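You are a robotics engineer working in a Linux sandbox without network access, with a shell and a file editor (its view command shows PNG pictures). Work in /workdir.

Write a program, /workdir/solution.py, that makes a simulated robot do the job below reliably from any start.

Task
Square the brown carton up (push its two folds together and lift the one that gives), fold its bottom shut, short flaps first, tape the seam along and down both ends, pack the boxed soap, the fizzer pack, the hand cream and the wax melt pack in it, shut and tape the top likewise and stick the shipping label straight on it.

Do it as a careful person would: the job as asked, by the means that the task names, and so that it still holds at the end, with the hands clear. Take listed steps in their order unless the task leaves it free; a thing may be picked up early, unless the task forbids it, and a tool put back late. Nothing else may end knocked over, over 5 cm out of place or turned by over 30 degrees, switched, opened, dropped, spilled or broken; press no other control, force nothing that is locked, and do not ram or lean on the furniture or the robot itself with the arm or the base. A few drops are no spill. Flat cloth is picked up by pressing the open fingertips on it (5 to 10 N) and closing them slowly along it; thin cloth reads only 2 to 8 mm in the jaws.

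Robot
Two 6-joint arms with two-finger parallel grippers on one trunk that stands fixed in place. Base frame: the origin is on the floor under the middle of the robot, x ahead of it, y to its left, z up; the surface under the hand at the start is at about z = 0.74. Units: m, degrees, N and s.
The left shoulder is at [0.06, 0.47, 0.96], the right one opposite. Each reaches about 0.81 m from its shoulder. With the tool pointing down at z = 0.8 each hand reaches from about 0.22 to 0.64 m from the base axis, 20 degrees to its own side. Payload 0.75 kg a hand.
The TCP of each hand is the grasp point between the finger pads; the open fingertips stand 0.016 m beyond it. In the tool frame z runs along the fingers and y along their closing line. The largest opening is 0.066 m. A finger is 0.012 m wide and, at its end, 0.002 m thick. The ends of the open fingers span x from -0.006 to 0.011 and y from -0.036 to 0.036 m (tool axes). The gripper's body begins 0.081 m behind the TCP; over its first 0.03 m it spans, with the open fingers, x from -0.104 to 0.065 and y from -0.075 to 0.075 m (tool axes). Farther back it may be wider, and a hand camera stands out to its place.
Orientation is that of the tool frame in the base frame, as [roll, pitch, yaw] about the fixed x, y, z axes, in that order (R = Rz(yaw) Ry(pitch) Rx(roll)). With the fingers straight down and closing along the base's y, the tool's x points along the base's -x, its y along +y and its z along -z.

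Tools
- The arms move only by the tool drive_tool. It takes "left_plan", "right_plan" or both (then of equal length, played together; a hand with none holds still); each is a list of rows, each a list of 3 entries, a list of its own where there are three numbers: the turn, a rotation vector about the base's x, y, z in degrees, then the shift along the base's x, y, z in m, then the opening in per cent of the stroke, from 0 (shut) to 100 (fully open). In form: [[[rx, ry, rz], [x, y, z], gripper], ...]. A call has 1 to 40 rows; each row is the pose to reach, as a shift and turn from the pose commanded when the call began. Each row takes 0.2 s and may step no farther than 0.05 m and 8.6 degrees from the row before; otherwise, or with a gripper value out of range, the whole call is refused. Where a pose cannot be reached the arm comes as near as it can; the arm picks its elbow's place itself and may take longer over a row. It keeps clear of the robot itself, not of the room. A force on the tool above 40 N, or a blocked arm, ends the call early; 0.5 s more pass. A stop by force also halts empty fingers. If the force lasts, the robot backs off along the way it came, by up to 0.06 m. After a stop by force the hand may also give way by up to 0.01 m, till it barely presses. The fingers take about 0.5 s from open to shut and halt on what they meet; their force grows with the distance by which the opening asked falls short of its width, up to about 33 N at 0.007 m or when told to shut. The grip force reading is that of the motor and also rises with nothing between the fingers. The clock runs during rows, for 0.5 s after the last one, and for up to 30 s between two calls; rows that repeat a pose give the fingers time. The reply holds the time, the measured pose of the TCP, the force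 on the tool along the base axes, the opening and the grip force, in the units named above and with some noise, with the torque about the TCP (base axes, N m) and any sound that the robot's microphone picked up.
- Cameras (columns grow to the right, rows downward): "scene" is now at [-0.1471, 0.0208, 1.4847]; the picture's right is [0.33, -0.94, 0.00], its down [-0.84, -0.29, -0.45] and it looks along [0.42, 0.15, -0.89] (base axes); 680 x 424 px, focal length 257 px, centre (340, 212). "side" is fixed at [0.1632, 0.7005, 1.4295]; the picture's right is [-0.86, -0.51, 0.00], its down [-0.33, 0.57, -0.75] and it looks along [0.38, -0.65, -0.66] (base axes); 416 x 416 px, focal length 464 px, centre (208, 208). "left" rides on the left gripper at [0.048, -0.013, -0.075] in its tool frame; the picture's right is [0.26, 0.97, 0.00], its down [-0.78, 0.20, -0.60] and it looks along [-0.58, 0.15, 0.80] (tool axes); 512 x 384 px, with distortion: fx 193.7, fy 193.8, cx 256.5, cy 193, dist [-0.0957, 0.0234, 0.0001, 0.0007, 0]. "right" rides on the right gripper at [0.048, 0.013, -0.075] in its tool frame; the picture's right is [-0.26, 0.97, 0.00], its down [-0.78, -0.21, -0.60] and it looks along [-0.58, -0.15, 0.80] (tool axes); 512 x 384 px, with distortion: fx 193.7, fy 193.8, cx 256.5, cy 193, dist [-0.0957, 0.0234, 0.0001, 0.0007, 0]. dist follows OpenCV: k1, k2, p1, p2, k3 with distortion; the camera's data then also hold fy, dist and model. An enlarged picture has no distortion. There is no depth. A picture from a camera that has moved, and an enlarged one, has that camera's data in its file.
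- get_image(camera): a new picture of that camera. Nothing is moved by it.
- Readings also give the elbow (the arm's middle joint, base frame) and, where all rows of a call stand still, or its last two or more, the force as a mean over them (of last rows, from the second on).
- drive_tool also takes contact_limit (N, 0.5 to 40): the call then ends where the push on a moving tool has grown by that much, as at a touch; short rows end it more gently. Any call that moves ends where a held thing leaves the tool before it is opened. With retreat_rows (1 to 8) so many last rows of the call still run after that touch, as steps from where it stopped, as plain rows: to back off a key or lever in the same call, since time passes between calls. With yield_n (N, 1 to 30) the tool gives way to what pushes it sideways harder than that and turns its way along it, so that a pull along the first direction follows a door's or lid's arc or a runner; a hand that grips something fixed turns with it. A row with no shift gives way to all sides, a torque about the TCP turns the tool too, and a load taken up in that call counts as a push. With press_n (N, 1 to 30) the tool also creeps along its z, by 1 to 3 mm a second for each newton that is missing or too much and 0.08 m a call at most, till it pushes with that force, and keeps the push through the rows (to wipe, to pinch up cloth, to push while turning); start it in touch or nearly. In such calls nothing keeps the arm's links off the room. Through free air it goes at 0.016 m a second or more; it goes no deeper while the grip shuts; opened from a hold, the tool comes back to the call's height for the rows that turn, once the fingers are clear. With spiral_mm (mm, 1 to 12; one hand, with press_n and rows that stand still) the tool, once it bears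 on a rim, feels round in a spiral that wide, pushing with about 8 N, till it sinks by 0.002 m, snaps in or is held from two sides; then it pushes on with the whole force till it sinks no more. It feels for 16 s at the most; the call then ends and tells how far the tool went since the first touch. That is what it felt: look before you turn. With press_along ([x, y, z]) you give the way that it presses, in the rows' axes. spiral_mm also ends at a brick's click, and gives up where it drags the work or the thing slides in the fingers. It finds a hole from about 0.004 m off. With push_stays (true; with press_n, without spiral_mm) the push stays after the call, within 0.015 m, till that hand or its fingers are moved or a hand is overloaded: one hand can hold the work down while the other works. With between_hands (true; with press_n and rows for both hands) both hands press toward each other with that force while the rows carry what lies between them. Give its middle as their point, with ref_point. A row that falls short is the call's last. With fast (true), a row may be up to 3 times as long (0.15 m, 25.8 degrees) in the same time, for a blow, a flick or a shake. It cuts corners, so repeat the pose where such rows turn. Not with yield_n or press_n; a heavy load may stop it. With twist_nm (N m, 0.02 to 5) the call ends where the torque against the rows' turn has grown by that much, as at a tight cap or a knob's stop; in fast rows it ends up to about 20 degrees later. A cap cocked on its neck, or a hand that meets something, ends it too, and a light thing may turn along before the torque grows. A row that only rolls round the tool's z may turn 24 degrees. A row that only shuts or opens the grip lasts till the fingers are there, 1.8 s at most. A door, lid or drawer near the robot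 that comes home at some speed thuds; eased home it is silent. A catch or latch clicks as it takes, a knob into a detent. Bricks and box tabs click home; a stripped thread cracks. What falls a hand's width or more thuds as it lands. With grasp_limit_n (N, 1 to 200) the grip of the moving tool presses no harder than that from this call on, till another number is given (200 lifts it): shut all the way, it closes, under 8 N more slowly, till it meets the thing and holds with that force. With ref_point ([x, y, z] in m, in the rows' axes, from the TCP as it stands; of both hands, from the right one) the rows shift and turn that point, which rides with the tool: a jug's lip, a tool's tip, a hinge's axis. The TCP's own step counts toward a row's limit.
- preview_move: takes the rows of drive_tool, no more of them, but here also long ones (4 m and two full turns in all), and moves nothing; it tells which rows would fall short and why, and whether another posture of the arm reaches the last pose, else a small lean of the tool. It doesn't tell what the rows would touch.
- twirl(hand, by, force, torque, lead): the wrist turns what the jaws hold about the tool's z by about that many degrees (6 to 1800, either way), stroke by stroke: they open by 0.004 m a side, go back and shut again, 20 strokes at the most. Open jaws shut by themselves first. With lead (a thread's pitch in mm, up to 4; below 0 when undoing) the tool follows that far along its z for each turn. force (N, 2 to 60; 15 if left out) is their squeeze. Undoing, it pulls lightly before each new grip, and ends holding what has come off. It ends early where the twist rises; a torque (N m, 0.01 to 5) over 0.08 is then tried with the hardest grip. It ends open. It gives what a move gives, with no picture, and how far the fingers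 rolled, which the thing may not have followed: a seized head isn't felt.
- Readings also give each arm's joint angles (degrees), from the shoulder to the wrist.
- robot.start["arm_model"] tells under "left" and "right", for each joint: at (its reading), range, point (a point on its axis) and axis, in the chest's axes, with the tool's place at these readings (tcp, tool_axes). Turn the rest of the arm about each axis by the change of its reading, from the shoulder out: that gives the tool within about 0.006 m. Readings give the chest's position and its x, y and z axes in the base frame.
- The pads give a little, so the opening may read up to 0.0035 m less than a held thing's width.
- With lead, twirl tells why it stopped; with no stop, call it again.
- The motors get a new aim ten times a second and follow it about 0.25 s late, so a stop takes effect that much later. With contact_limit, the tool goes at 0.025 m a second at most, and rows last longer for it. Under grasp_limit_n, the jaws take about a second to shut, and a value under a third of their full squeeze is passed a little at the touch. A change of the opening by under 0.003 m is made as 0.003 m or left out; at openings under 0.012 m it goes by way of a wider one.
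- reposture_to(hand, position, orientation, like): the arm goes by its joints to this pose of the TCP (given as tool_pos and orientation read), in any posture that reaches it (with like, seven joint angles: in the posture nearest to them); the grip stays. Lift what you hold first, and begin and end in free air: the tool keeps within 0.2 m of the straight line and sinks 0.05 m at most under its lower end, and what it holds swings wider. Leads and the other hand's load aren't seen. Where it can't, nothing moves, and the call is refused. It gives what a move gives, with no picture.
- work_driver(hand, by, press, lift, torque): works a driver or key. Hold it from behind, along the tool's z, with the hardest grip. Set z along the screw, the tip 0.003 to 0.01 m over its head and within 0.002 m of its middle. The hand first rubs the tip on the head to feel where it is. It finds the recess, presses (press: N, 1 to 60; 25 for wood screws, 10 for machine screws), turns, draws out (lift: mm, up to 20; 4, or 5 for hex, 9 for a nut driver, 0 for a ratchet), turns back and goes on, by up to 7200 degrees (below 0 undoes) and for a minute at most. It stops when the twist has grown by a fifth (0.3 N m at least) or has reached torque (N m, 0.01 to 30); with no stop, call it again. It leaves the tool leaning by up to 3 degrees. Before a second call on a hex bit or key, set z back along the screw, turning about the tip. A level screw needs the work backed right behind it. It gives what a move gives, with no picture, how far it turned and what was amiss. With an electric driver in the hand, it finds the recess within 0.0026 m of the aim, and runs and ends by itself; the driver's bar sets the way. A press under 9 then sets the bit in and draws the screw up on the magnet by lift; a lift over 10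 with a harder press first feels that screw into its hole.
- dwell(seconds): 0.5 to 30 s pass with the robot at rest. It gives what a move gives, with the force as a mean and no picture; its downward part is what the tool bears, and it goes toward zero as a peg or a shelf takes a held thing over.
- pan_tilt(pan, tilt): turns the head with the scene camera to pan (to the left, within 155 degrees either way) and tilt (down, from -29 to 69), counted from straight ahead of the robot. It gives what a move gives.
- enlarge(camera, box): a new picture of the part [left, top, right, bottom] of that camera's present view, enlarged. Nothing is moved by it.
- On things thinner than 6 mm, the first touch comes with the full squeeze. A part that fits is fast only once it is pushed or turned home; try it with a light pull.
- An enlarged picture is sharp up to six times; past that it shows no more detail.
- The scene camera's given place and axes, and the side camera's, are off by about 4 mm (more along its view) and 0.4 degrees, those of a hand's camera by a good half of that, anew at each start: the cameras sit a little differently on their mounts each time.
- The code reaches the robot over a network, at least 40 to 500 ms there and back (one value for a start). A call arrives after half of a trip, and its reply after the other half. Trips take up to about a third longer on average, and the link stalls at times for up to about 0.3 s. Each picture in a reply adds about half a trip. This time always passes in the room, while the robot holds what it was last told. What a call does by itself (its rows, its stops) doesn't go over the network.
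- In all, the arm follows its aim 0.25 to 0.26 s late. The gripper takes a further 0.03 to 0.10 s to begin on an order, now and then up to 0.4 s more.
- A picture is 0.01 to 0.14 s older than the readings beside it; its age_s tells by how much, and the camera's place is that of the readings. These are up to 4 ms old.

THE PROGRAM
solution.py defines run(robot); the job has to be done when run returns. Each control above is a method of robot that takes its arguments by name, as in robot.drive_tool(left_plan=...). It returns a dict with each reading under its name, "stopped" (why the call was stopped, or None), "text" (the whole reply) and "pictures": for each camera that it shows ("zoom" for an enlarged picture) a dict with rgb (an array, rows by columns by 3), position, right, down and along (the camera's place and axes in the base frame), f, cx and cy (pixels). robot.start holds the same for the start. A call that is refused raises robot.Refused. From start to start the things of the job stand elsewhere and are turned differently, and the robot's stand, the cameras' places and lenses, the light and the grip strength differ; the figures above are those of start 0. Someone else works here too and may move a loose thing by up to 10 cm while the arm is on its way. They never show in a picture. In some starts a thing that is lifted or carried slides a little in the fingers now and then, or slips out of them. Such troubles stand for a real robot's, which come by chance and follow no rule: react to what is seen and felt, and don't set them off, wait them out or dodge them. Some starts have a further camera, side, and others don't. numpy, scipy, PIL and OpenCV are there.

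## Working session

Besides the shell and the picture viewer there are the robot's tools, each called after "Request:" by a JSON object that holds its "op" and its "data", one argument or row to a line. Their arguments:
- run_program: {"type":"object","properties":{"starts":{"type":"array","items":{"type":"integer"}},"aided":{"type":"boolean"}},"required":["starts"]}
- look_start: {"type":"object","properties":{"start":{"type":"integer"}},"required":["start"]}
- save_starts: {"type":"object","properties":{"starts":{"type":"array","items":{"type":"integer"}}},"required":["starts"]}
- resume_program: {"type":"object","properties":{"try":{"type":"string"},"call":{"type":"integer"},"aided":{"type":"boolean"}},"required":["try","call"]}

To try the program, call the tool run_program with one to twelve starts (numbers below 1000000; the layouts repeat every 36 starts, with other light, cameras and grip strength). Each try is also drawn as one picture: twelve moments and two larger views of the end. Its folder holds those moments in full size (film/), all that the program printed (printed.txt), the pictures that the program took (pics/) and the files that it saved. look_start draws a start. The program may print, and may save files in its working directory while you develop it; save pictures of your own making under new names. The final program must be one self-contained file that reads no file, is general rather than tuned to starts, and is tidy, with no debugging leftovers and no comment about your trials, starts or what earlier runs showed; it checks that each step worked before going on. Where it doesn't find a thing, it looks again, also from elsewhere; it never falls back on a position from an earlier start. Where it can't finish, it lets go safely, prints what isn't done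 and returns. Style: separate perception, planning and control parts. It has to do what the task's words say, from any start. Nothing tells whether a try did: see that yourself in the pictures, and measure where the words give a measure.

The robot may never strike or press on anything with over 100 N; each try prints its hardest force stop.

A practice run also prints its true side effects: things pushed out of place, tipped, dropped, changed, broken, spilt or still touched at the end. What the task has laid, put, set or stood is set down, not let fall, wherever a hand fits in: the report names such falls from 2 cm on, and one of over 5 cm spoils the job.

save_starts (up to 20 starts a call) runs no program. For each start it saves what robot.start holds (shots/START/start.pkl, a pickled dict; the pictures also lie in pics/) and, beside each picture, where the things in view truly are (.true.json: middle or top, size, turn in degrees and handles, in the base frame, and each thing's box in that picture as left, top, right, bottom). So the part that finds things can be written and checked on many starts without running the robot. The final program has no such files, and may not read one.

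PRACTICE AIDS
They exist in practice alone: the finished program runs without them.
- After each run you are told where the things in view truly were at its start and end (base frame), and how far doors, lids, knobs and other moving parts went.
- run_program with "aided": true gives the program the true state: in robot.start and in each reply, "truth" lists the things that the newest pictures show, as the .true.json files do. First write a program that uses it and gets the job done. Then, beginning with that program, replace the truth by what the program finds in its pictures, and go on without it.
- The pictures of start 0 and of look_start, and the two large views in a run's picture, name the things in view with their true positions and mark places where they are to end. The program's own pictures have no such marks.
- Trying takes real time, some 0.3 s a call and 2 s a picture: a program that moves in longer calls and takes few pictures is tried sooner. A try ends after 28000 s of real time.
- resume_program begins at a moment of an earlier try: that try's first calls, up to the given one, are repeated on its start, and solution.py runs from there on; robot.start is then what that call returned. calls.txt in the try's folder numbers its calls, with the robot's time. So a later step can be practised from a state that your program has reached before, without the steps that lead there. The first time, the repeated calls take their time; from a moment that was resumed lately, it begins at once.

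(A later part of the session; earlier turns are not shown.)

View /tmp/a.png

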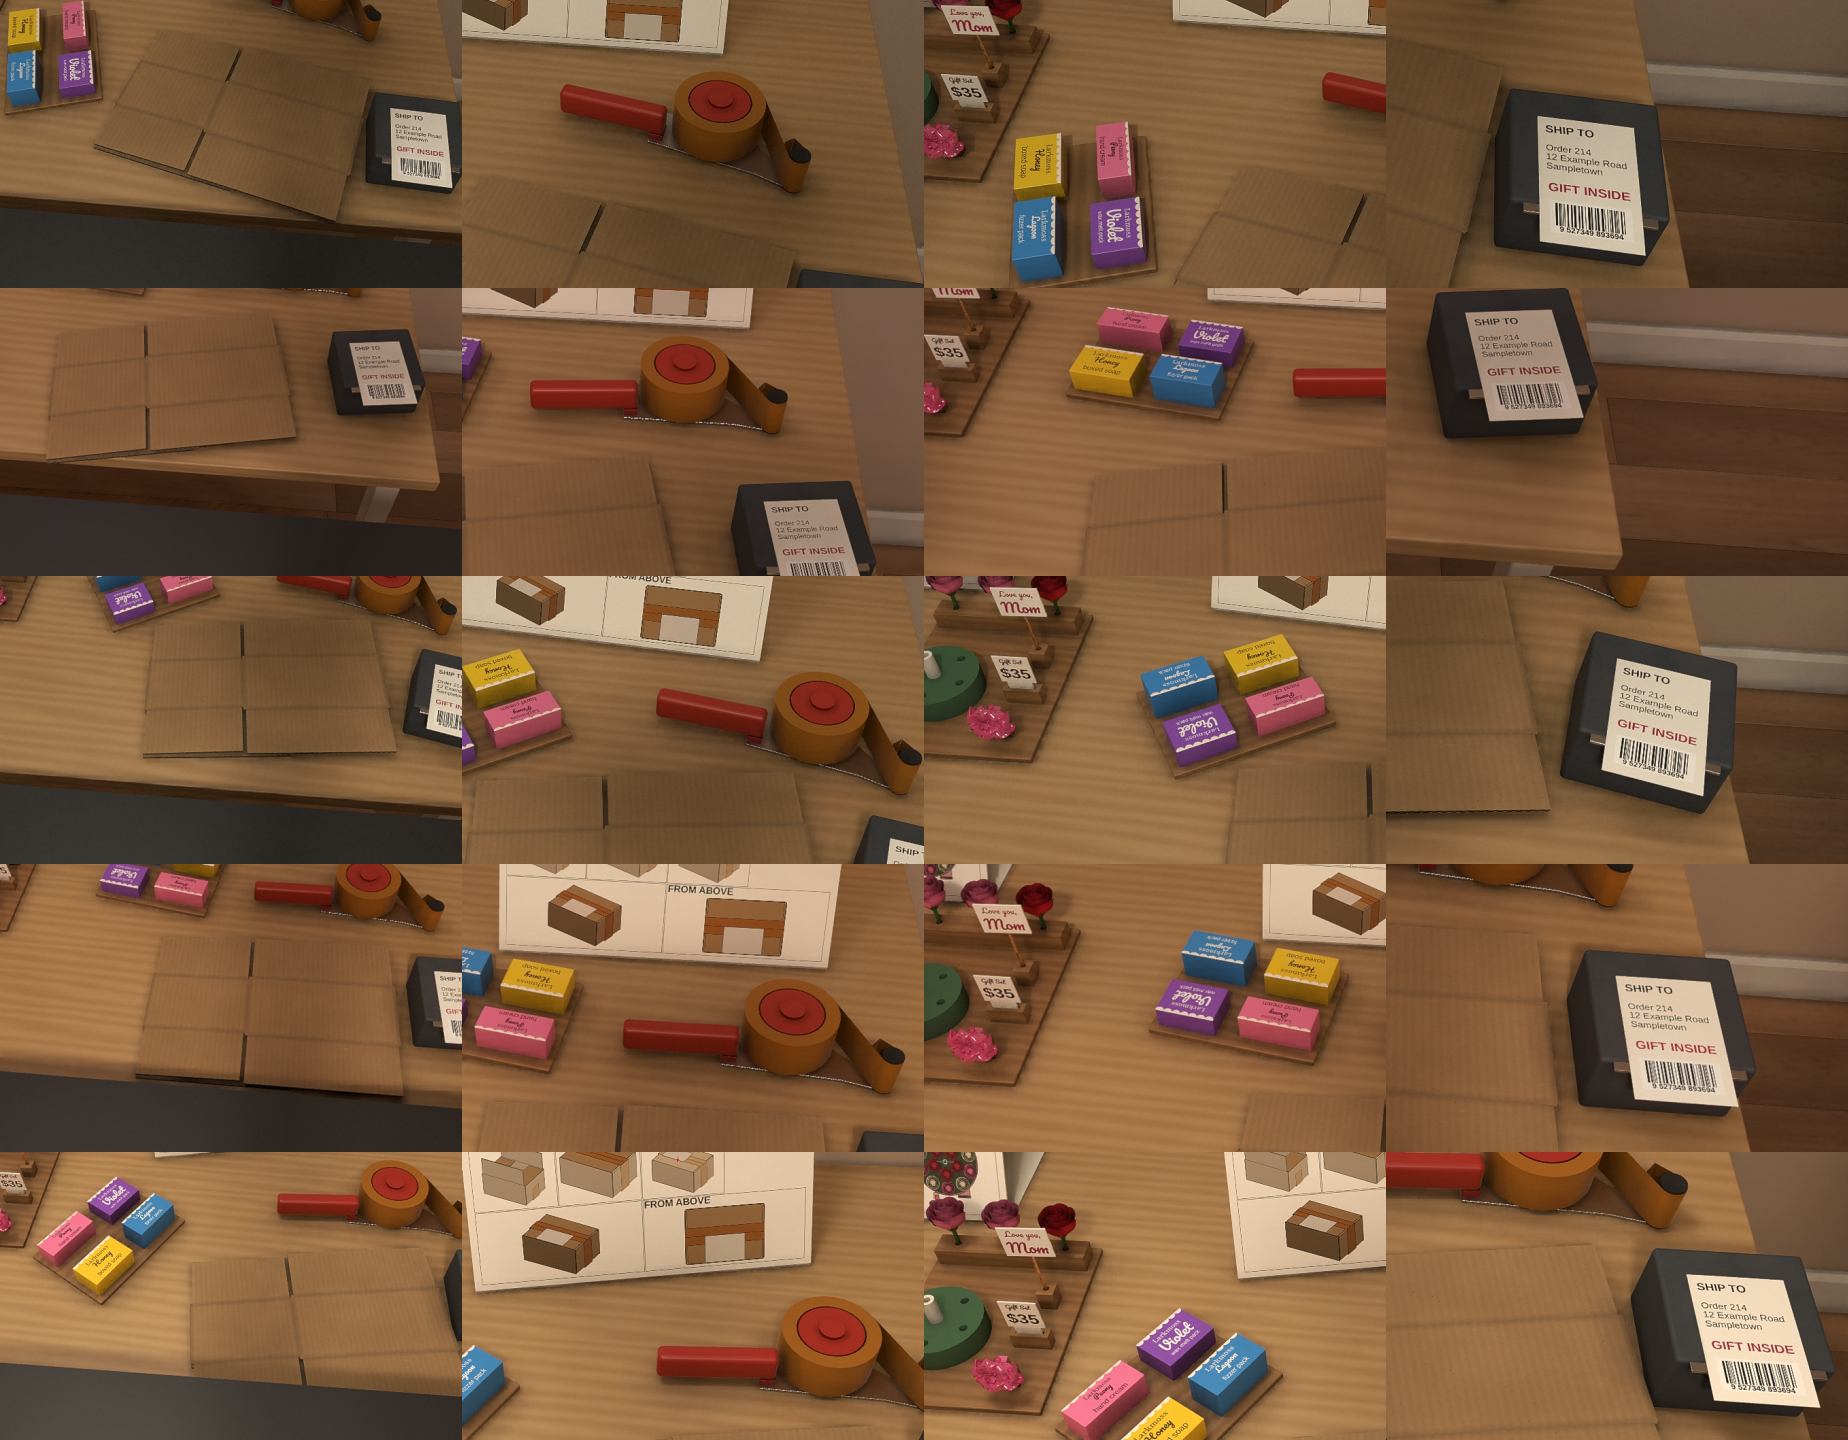

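```bash
cd /workdir; ls; ls src dev; wc -l src/*.py dev/*.py
```

```text
dev
dry.py
m.py
pics
runs
shots
solution.py
src
start0
dev:
__pycache__
an1.py
an2.py
an3.py
an4.py
an5.py
an6.py
cloud.py
give.py
guns.pkl
lay.py
layouts.pkl
lib.py
lib0.py
off.py
ov.py
pick_views.py
st.py
truth.py
vis.py
x.py

src:
__pycache__
control.py
geometry.py
survey.py
vision.py
  200 src/control.py
  126 src/geometry.py
   25 src/survey.py
  202 src/vision.py
   24 dev/an1.py
   27 dev/an2.py
   33 dev/an3.py
   51 dev/an4.py
   25 dev/an5.py
   14 dev/an6.py
   16 dev/cloud.py
   11 dev/give.py
   33 dev/lay.py
  105 dev/lib.py
   87 dev/lib0.py
   24 dev/off.py
    5 dev/ov.py
   35 dev/pick_views.py
  159 dev/st.py
    7 dev/truth.py
   22 dev/vis.py
   70 dev/x.py
 1301 total
```

```bash
cd /workdir; cat src/geometry.py src/control.py
```

```text
import numpy as np
from scipy.spatial.transform import Rotation

# ======================================================================
# Geometry and kinematics
# ======================================================================

X, Y, Z = np.eye(3)
HANDS = ("left", "right")
SIDE = {"left": 1, "right": -1}
JOINT_LOW = np.array([-175.0, -104.0, 2.0, -175.0, -105.0, -175.0])
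JOINT_HIGH = np.array([175.0, 70.0, 178.0, 175.0, 126.0, 175.0])
UPPER_ARM = np.array([0.06, 0.0, 0.3])
FOREARM = 0.3
WRIST_TO_TCP = 0.2


class Failure(Exception):
    """A step of the job cannot be carried out."""


def unit(v):
    v = np.asarray(v, float)
    return v / np.linalg.norm(v)


def norm(v):
    return float(np.linalg.norm(v))


def sind(a):
    return np.sin(np.radians(a))


def cosd(a):
    return np.cos(np.radians(a))


def wrap(angle, period=360.0):
    return (angle + period / 2) % period - period / 2


def heading(v):
    return float(np.degrees(np.arctan2(v[1], v[0])))


def rot_z(a):
    c, s = cosd(a), sind(a)
    return np.array([[c, -s, 0], [s, c, 0], [0, 0, 1.0]])


def rot_y(a):
    c, s = cosd(a), sind(a)
    return np.array([[c, 0, s], [0, 1.0, 0], [-s, 0, c]])


def turn(axis, angle=1.0):
    """Rotation by the rotation vector axis * angle, in degrees."""
    return Rotation.from_rotvec(np.radians(np.asarray(axis, float) * angle)).as_matrix()


def rotvec(R):
    return np.degrees(Rotation.from_matrix(R).as_rotvec())


def frame_zx(z, x):
    """Tool axes with the fingers along z and the camera on the side of x."""
    z = unit(z)
    x = unit(x - z * (x @ z))
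    return np.column_stack([x, np.cross(z, x), z])


def shoulder(hand):
    return np.array([0.06, 0.47 * SIDE[hand], 0.96])


def arm_chain(hand, q):
    """Tool position and axes, and a point and the direction of each joint axis."""
    s = -SIDE[hand]
    upper = rot_z(s * q[0]) @ rot_y(q[1])
    elbow = shoulder(hand) + upper @ UPPER_ARM
    fore = upper @ rot_y(q[2])
    wrist = elbow + fore[:, 2] * FOREARM
    hand_axes = fore @ rot_z(s * q[3]) @ rot_y(q[4])
    R = hand_axes @ rot_z(s * q[5])
    points = np.array([shoulder(hand), shoulder(hand), elbow, wrist, wrist, wrist])
    axes = np.array([s * Z, upper[:, 1], upper[:, 1], s * fore[:, 2], hand_axes[:, 1], s * R[:, 2]])
    return wrist + R[:, 2] * WRIST_TO_TCP, R, points, axes


def forward(hand, q):
    return arm_chain(hand, q)[:2]


def jacobian(hand, q, point=None):
    """Shift (m) of a point on the tool and its turn (rad) for a radian of each joint."""
    p, _, points, axes = arm_chain(hand, q)
    return np.vstack([np.cross(axes, (p if point is None else point) - points).T, axes.T])


def postures(hand, p, R):
    """The joint angles that reach a pose: one set for each bend of the wrist, or none."""
    s = -SIDE[hand]
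    w = p - R[:, 2] * WRIST_TO_TCP - shoulder(hand)
    a, b, d = norm(UPPER_ARM), FOREARM, norm(w)
    if not 0.05 < d < a + b - 1e-4:
        return []
    waist = heading(w)
    lean = np.degrees(np.arctan2(np.hypot(w[0], w[1]), w[2]))
    q2 = lean - np.degrees(np.arccos((a * a + d * d - b * b) / (2 * a * d)) + np.arctan2(UPPER_ARM[0], UPPER_ARM[2]))
    q3 = lean + np.degrees(np.arccos((b * b + d * d - a * a) / (2 * b * d))) - q2
    M = (rot_z(waist) @ rot_y(q2 + q3)).T @ R
    bend = np.degrees(np.arccos(np.clip(M[2, 2], -1, 1)))
    return [np.array([s * waist, q2, q3, s * heading(k * M[:, 2]), k * bend, s * heading(k * M[2] * [-1, 1, 0])])
            for k in (1, -1)]


def joint_margin(q):
    return float(min((q - JOINT_LOW).min(), (JOINT_HIGH - q).min()))


def nearest_posture(hand, p, R, like):
    options = postures(hand, p, R)
    if not options:
        raise Failure(f"the {hand} hand cannot reach {np.round(p, 3)}")
    return min(options, key=lambda q: np.abs(q - like).sum())
from geometry import *

# ======================================================================
# Control: soft arms with friction
# ======================================================================

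DEADBAND = np.array([0.17, 0.62, 0.40, 0.06, 0.10, 0.18])  # degrees a joint trails its command
SAG = np.array([0.0, 2.5, 1.2, 0.0, 0.0, 0.0])  # degrees for each metre of the hand's lever
HAND_MASS_CENTRE = np.array([-0.01, 0.0, -0.10])
GIVE = np.array([0.76, 0.30, 0.25, 0.9, 0.4, 2.7])  # degrees a joint yields to a N m
NO_PUSH = np.zeros(3)
STRAIGHT_WRIST = 15.0


class Arms:
    """Moves the hands along true poses, allowing for zero errors, sag and friction of the joints."""

    def __init__(self, robot):
        self.robot = robot
        self.reply = robot.start
        self.zero = {h: np.zeros(6) for h in HANDS}
        self.grip = {h: 100.0 for h in HANDS}
        self.load = {h: (0.0, np.zeros(3)) for h in HANDS}
        self.point = {h: np.zeros(3) for h in HANDS}  # where the hand pushes, in tool axes
        self.aim, self.sent, self.lean, self.trim, self.push = {}, {}, {}, {}, {}
        for h in HANDS:
            self.adopt(h, sagging=True)

    # ---- readings

    def read_pose(self, hand):
        axes = Rotation.from_euler("xyz", self.reply[hand + "_orientation"], degrees=True).as_matrix()
        return np.array(self.reply[hand + "_tool_pos"]), axes

    def read_joints(self, hand):
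        q = np.delete(self.reply[hand + "_joint angles"], 2)
        options = postures(hand, *self.read_pose(hand))
        best = min(options, key=lambda o: np.abs(o - q).sum(), default=q)
        return best if np.abs(best - q).max() < 1 else q

    def joints(self, hand):
        return self.read_joints(hand) + self.zero[hand]

    def pose(self, hand):
        return forward(hand, self.joints(hand))

    def aimed(self, hand):
        return forward(hand, self.aim[hand])

    def width(self, hand):
        return self.reply[hand + "_grip_width"]

    def force(self, hand):
        return np.array(self.reply[hand + "_force"])

    # ---- commands

    def sag(self, hand, q):
        p, R = forward(hand, q)
        weight, centre = self.load[hand]
        return (SAG * jacobian(hand, q, p + R @ HAND_MASS_CENTRE)[2]
                + GIVE * weight * jacobian(hand, q, p + R @ centre)[2])

    def adopt(self, hand, sagging=False):
        """Take the measured pose for the commanded one."""
        q = self.read_joints(hand)
        self.aim[hand] = q + self.zero[hand]
        self.sent[hand] = q + self.sag(hand, q) if sagging else q
        self.lean[hand] = np.zeros(6)
        self.trim[hand] = np.zeros(6)
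        self.push[hand] = np.zeros(3)

    def command_rows(self, hand, path):
        """For each step of a path: joints to command, grip, joints aimed at, side of the friction, push."""
        rows = [(self.sent[hand], self.grip[hand], self.aim[hand], self.lean[hand], self.push[hand])]
        for q, grip, push in path:
            lean = np.clip(rows[-1][3] + (q - rows[-1][2]) / 0.05, -1, 1)
            p, R = forward(hand, q)
            give = GIVE * (push @ jacobian(hand, q, p + R @ self.point[hand])[:3])
            allowance = self.sag(hand, q) + DEADBAND * lean + self.trim[hand] + give
            rows.append((q - self.zero[hand] + allowance, grip, q, lean, push))
        return rows

    @staticmethod
    def smoothed(rows):
        """Split rows that step too far, or change the allowance for friction and load too fast."""
        out = {h: [] for h in rows}
        for i in range(1, len(next(iter(rows.values())))):
            parts = 1
            for h in rows:
                a, b = rows[h][i - 1], rows[h][i]
                (p0, R0), (p1, R1) = forward(h, a[0]), forward(h, b[0])
                parts = max(parts, norm(p1 - p0) / 0.045, norm(rotvec(R1 @ R0.T)) / 8,
                            np.abs(b[0] - b[2] - a[0] + a[2]).max() / 0.65)
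            parts = int(np.ceil(parts))
            for h in rows:
                a, b = rows[h][i - 1], rows[h][i]
                out[h] += [(a[0] + t * (b[0] - a[0]), b[1], a[2] + t * (b[2] - a[2]), b[3], b[4])
                           for t in np.arange(1, parts + 1) / parts]
        return out

    def play(self, paths, hold=1, **options):
        """Run paths {hand: [(joints, grip, push)]} together; False if the robot ended them early."""
        count = max(len(path) for path in paths.values()) + hold
        rows = self.smoothed({h: self.command_rows(h, path + path[-1:] * (count - len(path)))
                              for h, path in paths.items()})
        for first in range(0, len(next(iter(rows.values()))), 40):
            plans = {}
            for h in rows:
                p0, R0 = forward(h, self.sent[h])
                poses = [(*forward(h, row[0]), row[1]) for row in rows[h][first:first + 40]]
                plans[h + "_plan"] = [[rotvec(R @ R0.T).tolist(), (p - p0).tolist(), float(grip)] for p, R, grip in poses]
            self.reply = self.robot.drive_tool(**plans, **options)
            for h in rows:
                self.sent[h], self.grip[h], self.aim[h], self.lean[h], self.push[h] = rows[h][first:first + 40][-1]
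            if self.reply["stopped"] or "out of reach" in self.reply["text"]:
                for h in rows:
                    self.adopt(h)
                return False
        return True

    def line_paths(self, routes, step, swing):
        """Joint paths along straight lines through routes {hand: [(position, axes, grip, push)]}; None keeps a value."""
        now = {h: (*self.aimed(h), self.grip[h], self.push[h]) for h in routes}
        paths = {h: [] for h in routes}
        for i in range(max(len(route) for route in routes.values())):
            goal = {}
            for h, route in routes.items():
                given = tuple(route[min(i, len(route) - 1)]) + (None, None, None)
                goal[h] = [now[h][k] if given[k] is None else given[k] for k in range(4)]
            turns = {h: rotvec(goal[h][1] @ now[h][1].T) for h in routes}
            count = max(max(norm(goal[h][0] - now[h][0]) / step, norm(turns[h]) / swing) for h in routes)
            count = max(1, int(np.ceil(count - 1e-6)))
            for h in routes:
                for part in np.arange(1, count + 1) / count:
                    like = paths[h][-1][0] if paths[h] else self.aim[h]
                    p, push = (now[h][k] + part * (goal[h][k] - now[h][k]) for k in (0, 3))
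                    paths[h].append((nearest_posture(h, p, turn(turns[h], part) @ now[h][1], like), goal[h][2], push))
            now = goal
        return paths

    def move(self, step=0.03, swing=6.0, hold=1, left=None, right=None, **options):
        routes = {h: route for h, route in zip(HANDS, (left, right)) if route is not None}
        return self.play(self.line_paths(routes, step, swing), hold, **options)

    def joint_path(self, hand, start, end, grip):
        samples = [start + t * (end - start) for t in np.linspace(0, 1, 120)]
        poses = [forward(hand, q) for q in samples]
        path, last = [], 0
        for i in range(1, len(samples) - 1):
            (p0, R0), (p1, R1) = poses[last], poses[i + 1]
            if norm(p1 - p0) > 0.03 or np.trace(R1 @ R0.T) < 1 + 2 * cosd(6) or np.abs(samples[i + 1] - samples[last]).max() > 10:
                path.append((samples[i], grip, NO_PUSH))
                last = i
        return path + [(end, grip, NO_PUSH)]

    def bend_over(self, hand, q):
        """Take the wrist through its straight position, which rows cannot follow, to the joint angles q."""
        row = self.command_rows(hand, [(q, self.grip[hand], NO_PUSH)])[-1]
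        p, R = forward(hand, row[0])
        self.reply = self.robot.reposture_to(hand=hand, position=p.tolist(), like=np.insert(row[0], 2, 0).tolist(),
                                             orientation=Rotation.from_matrix(R).as_euler("xyz", degrees=True).tolist())
        self.sent[hand], self.grip[hand], self.aim[hand], self.lean[hand], self.push[hand] = row

    def travel(self, left=None, right=None, hold=1, bend=1):
        """Move by the joints through routes of poses (position, axes[, grip]) or of joint angles."""
        paths = {}
        for h, route in zip(HANDS, (left, right)):
            if route is None:
                continue
            q, grip, paths[h] = self.aim[h], self.grip[h], []
            for goal in route:
                if isinstance(goal, np.ndarray):
                    end = goal
                else:
                    end = nearest_posture(h, goal[0], goal[1], np.array([0, 0, 0, 0, 900.0 * bend, 0]))
                    grip = goal[2] if len(goal) > 2 else grip
                paths[h] += self.joint_path(h, q, end, grip)
                q = end
        for h, path in paths.items():
            straight = [i for i, step in enumerate(path[:-1]) if abs(step[0][4]) < STRAIGHT_WRIST]
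            if straight:
                if straight[0] > 0 and not self.play({h: path[:straight[0]]}, 0):
                    return False
                self.bend_over(h, path[straight[-1] + 1][0])
                paths[h] = path[straight[-1] + 1:]
        return self.play(paths, hold)

    def settle(self, *hands, tolerance=0.001, tries=4):
        """In free air, trim the commands until the hands stand where they were sent."""
        for _ in range(tries):
            off = [h for h in hands if norm(self.pose(h)[0] - self.aimed(h)[0]) > tolerance]
            if not off:
                break
            for h in off:
                error = self.aim[h] - self.joints(h)
                error[np.abs(error) < 0.06] = 0
                self.trim[h] = self.trim[h] + np.clip(error, -1.5, 1.5)
                self.lean[h] = np.where(error != 0, np.sign(error), self.lean[h])
            self.play({h: [(self.aim[h], self.grip[h], NO_PUSH)] for h in off})
```

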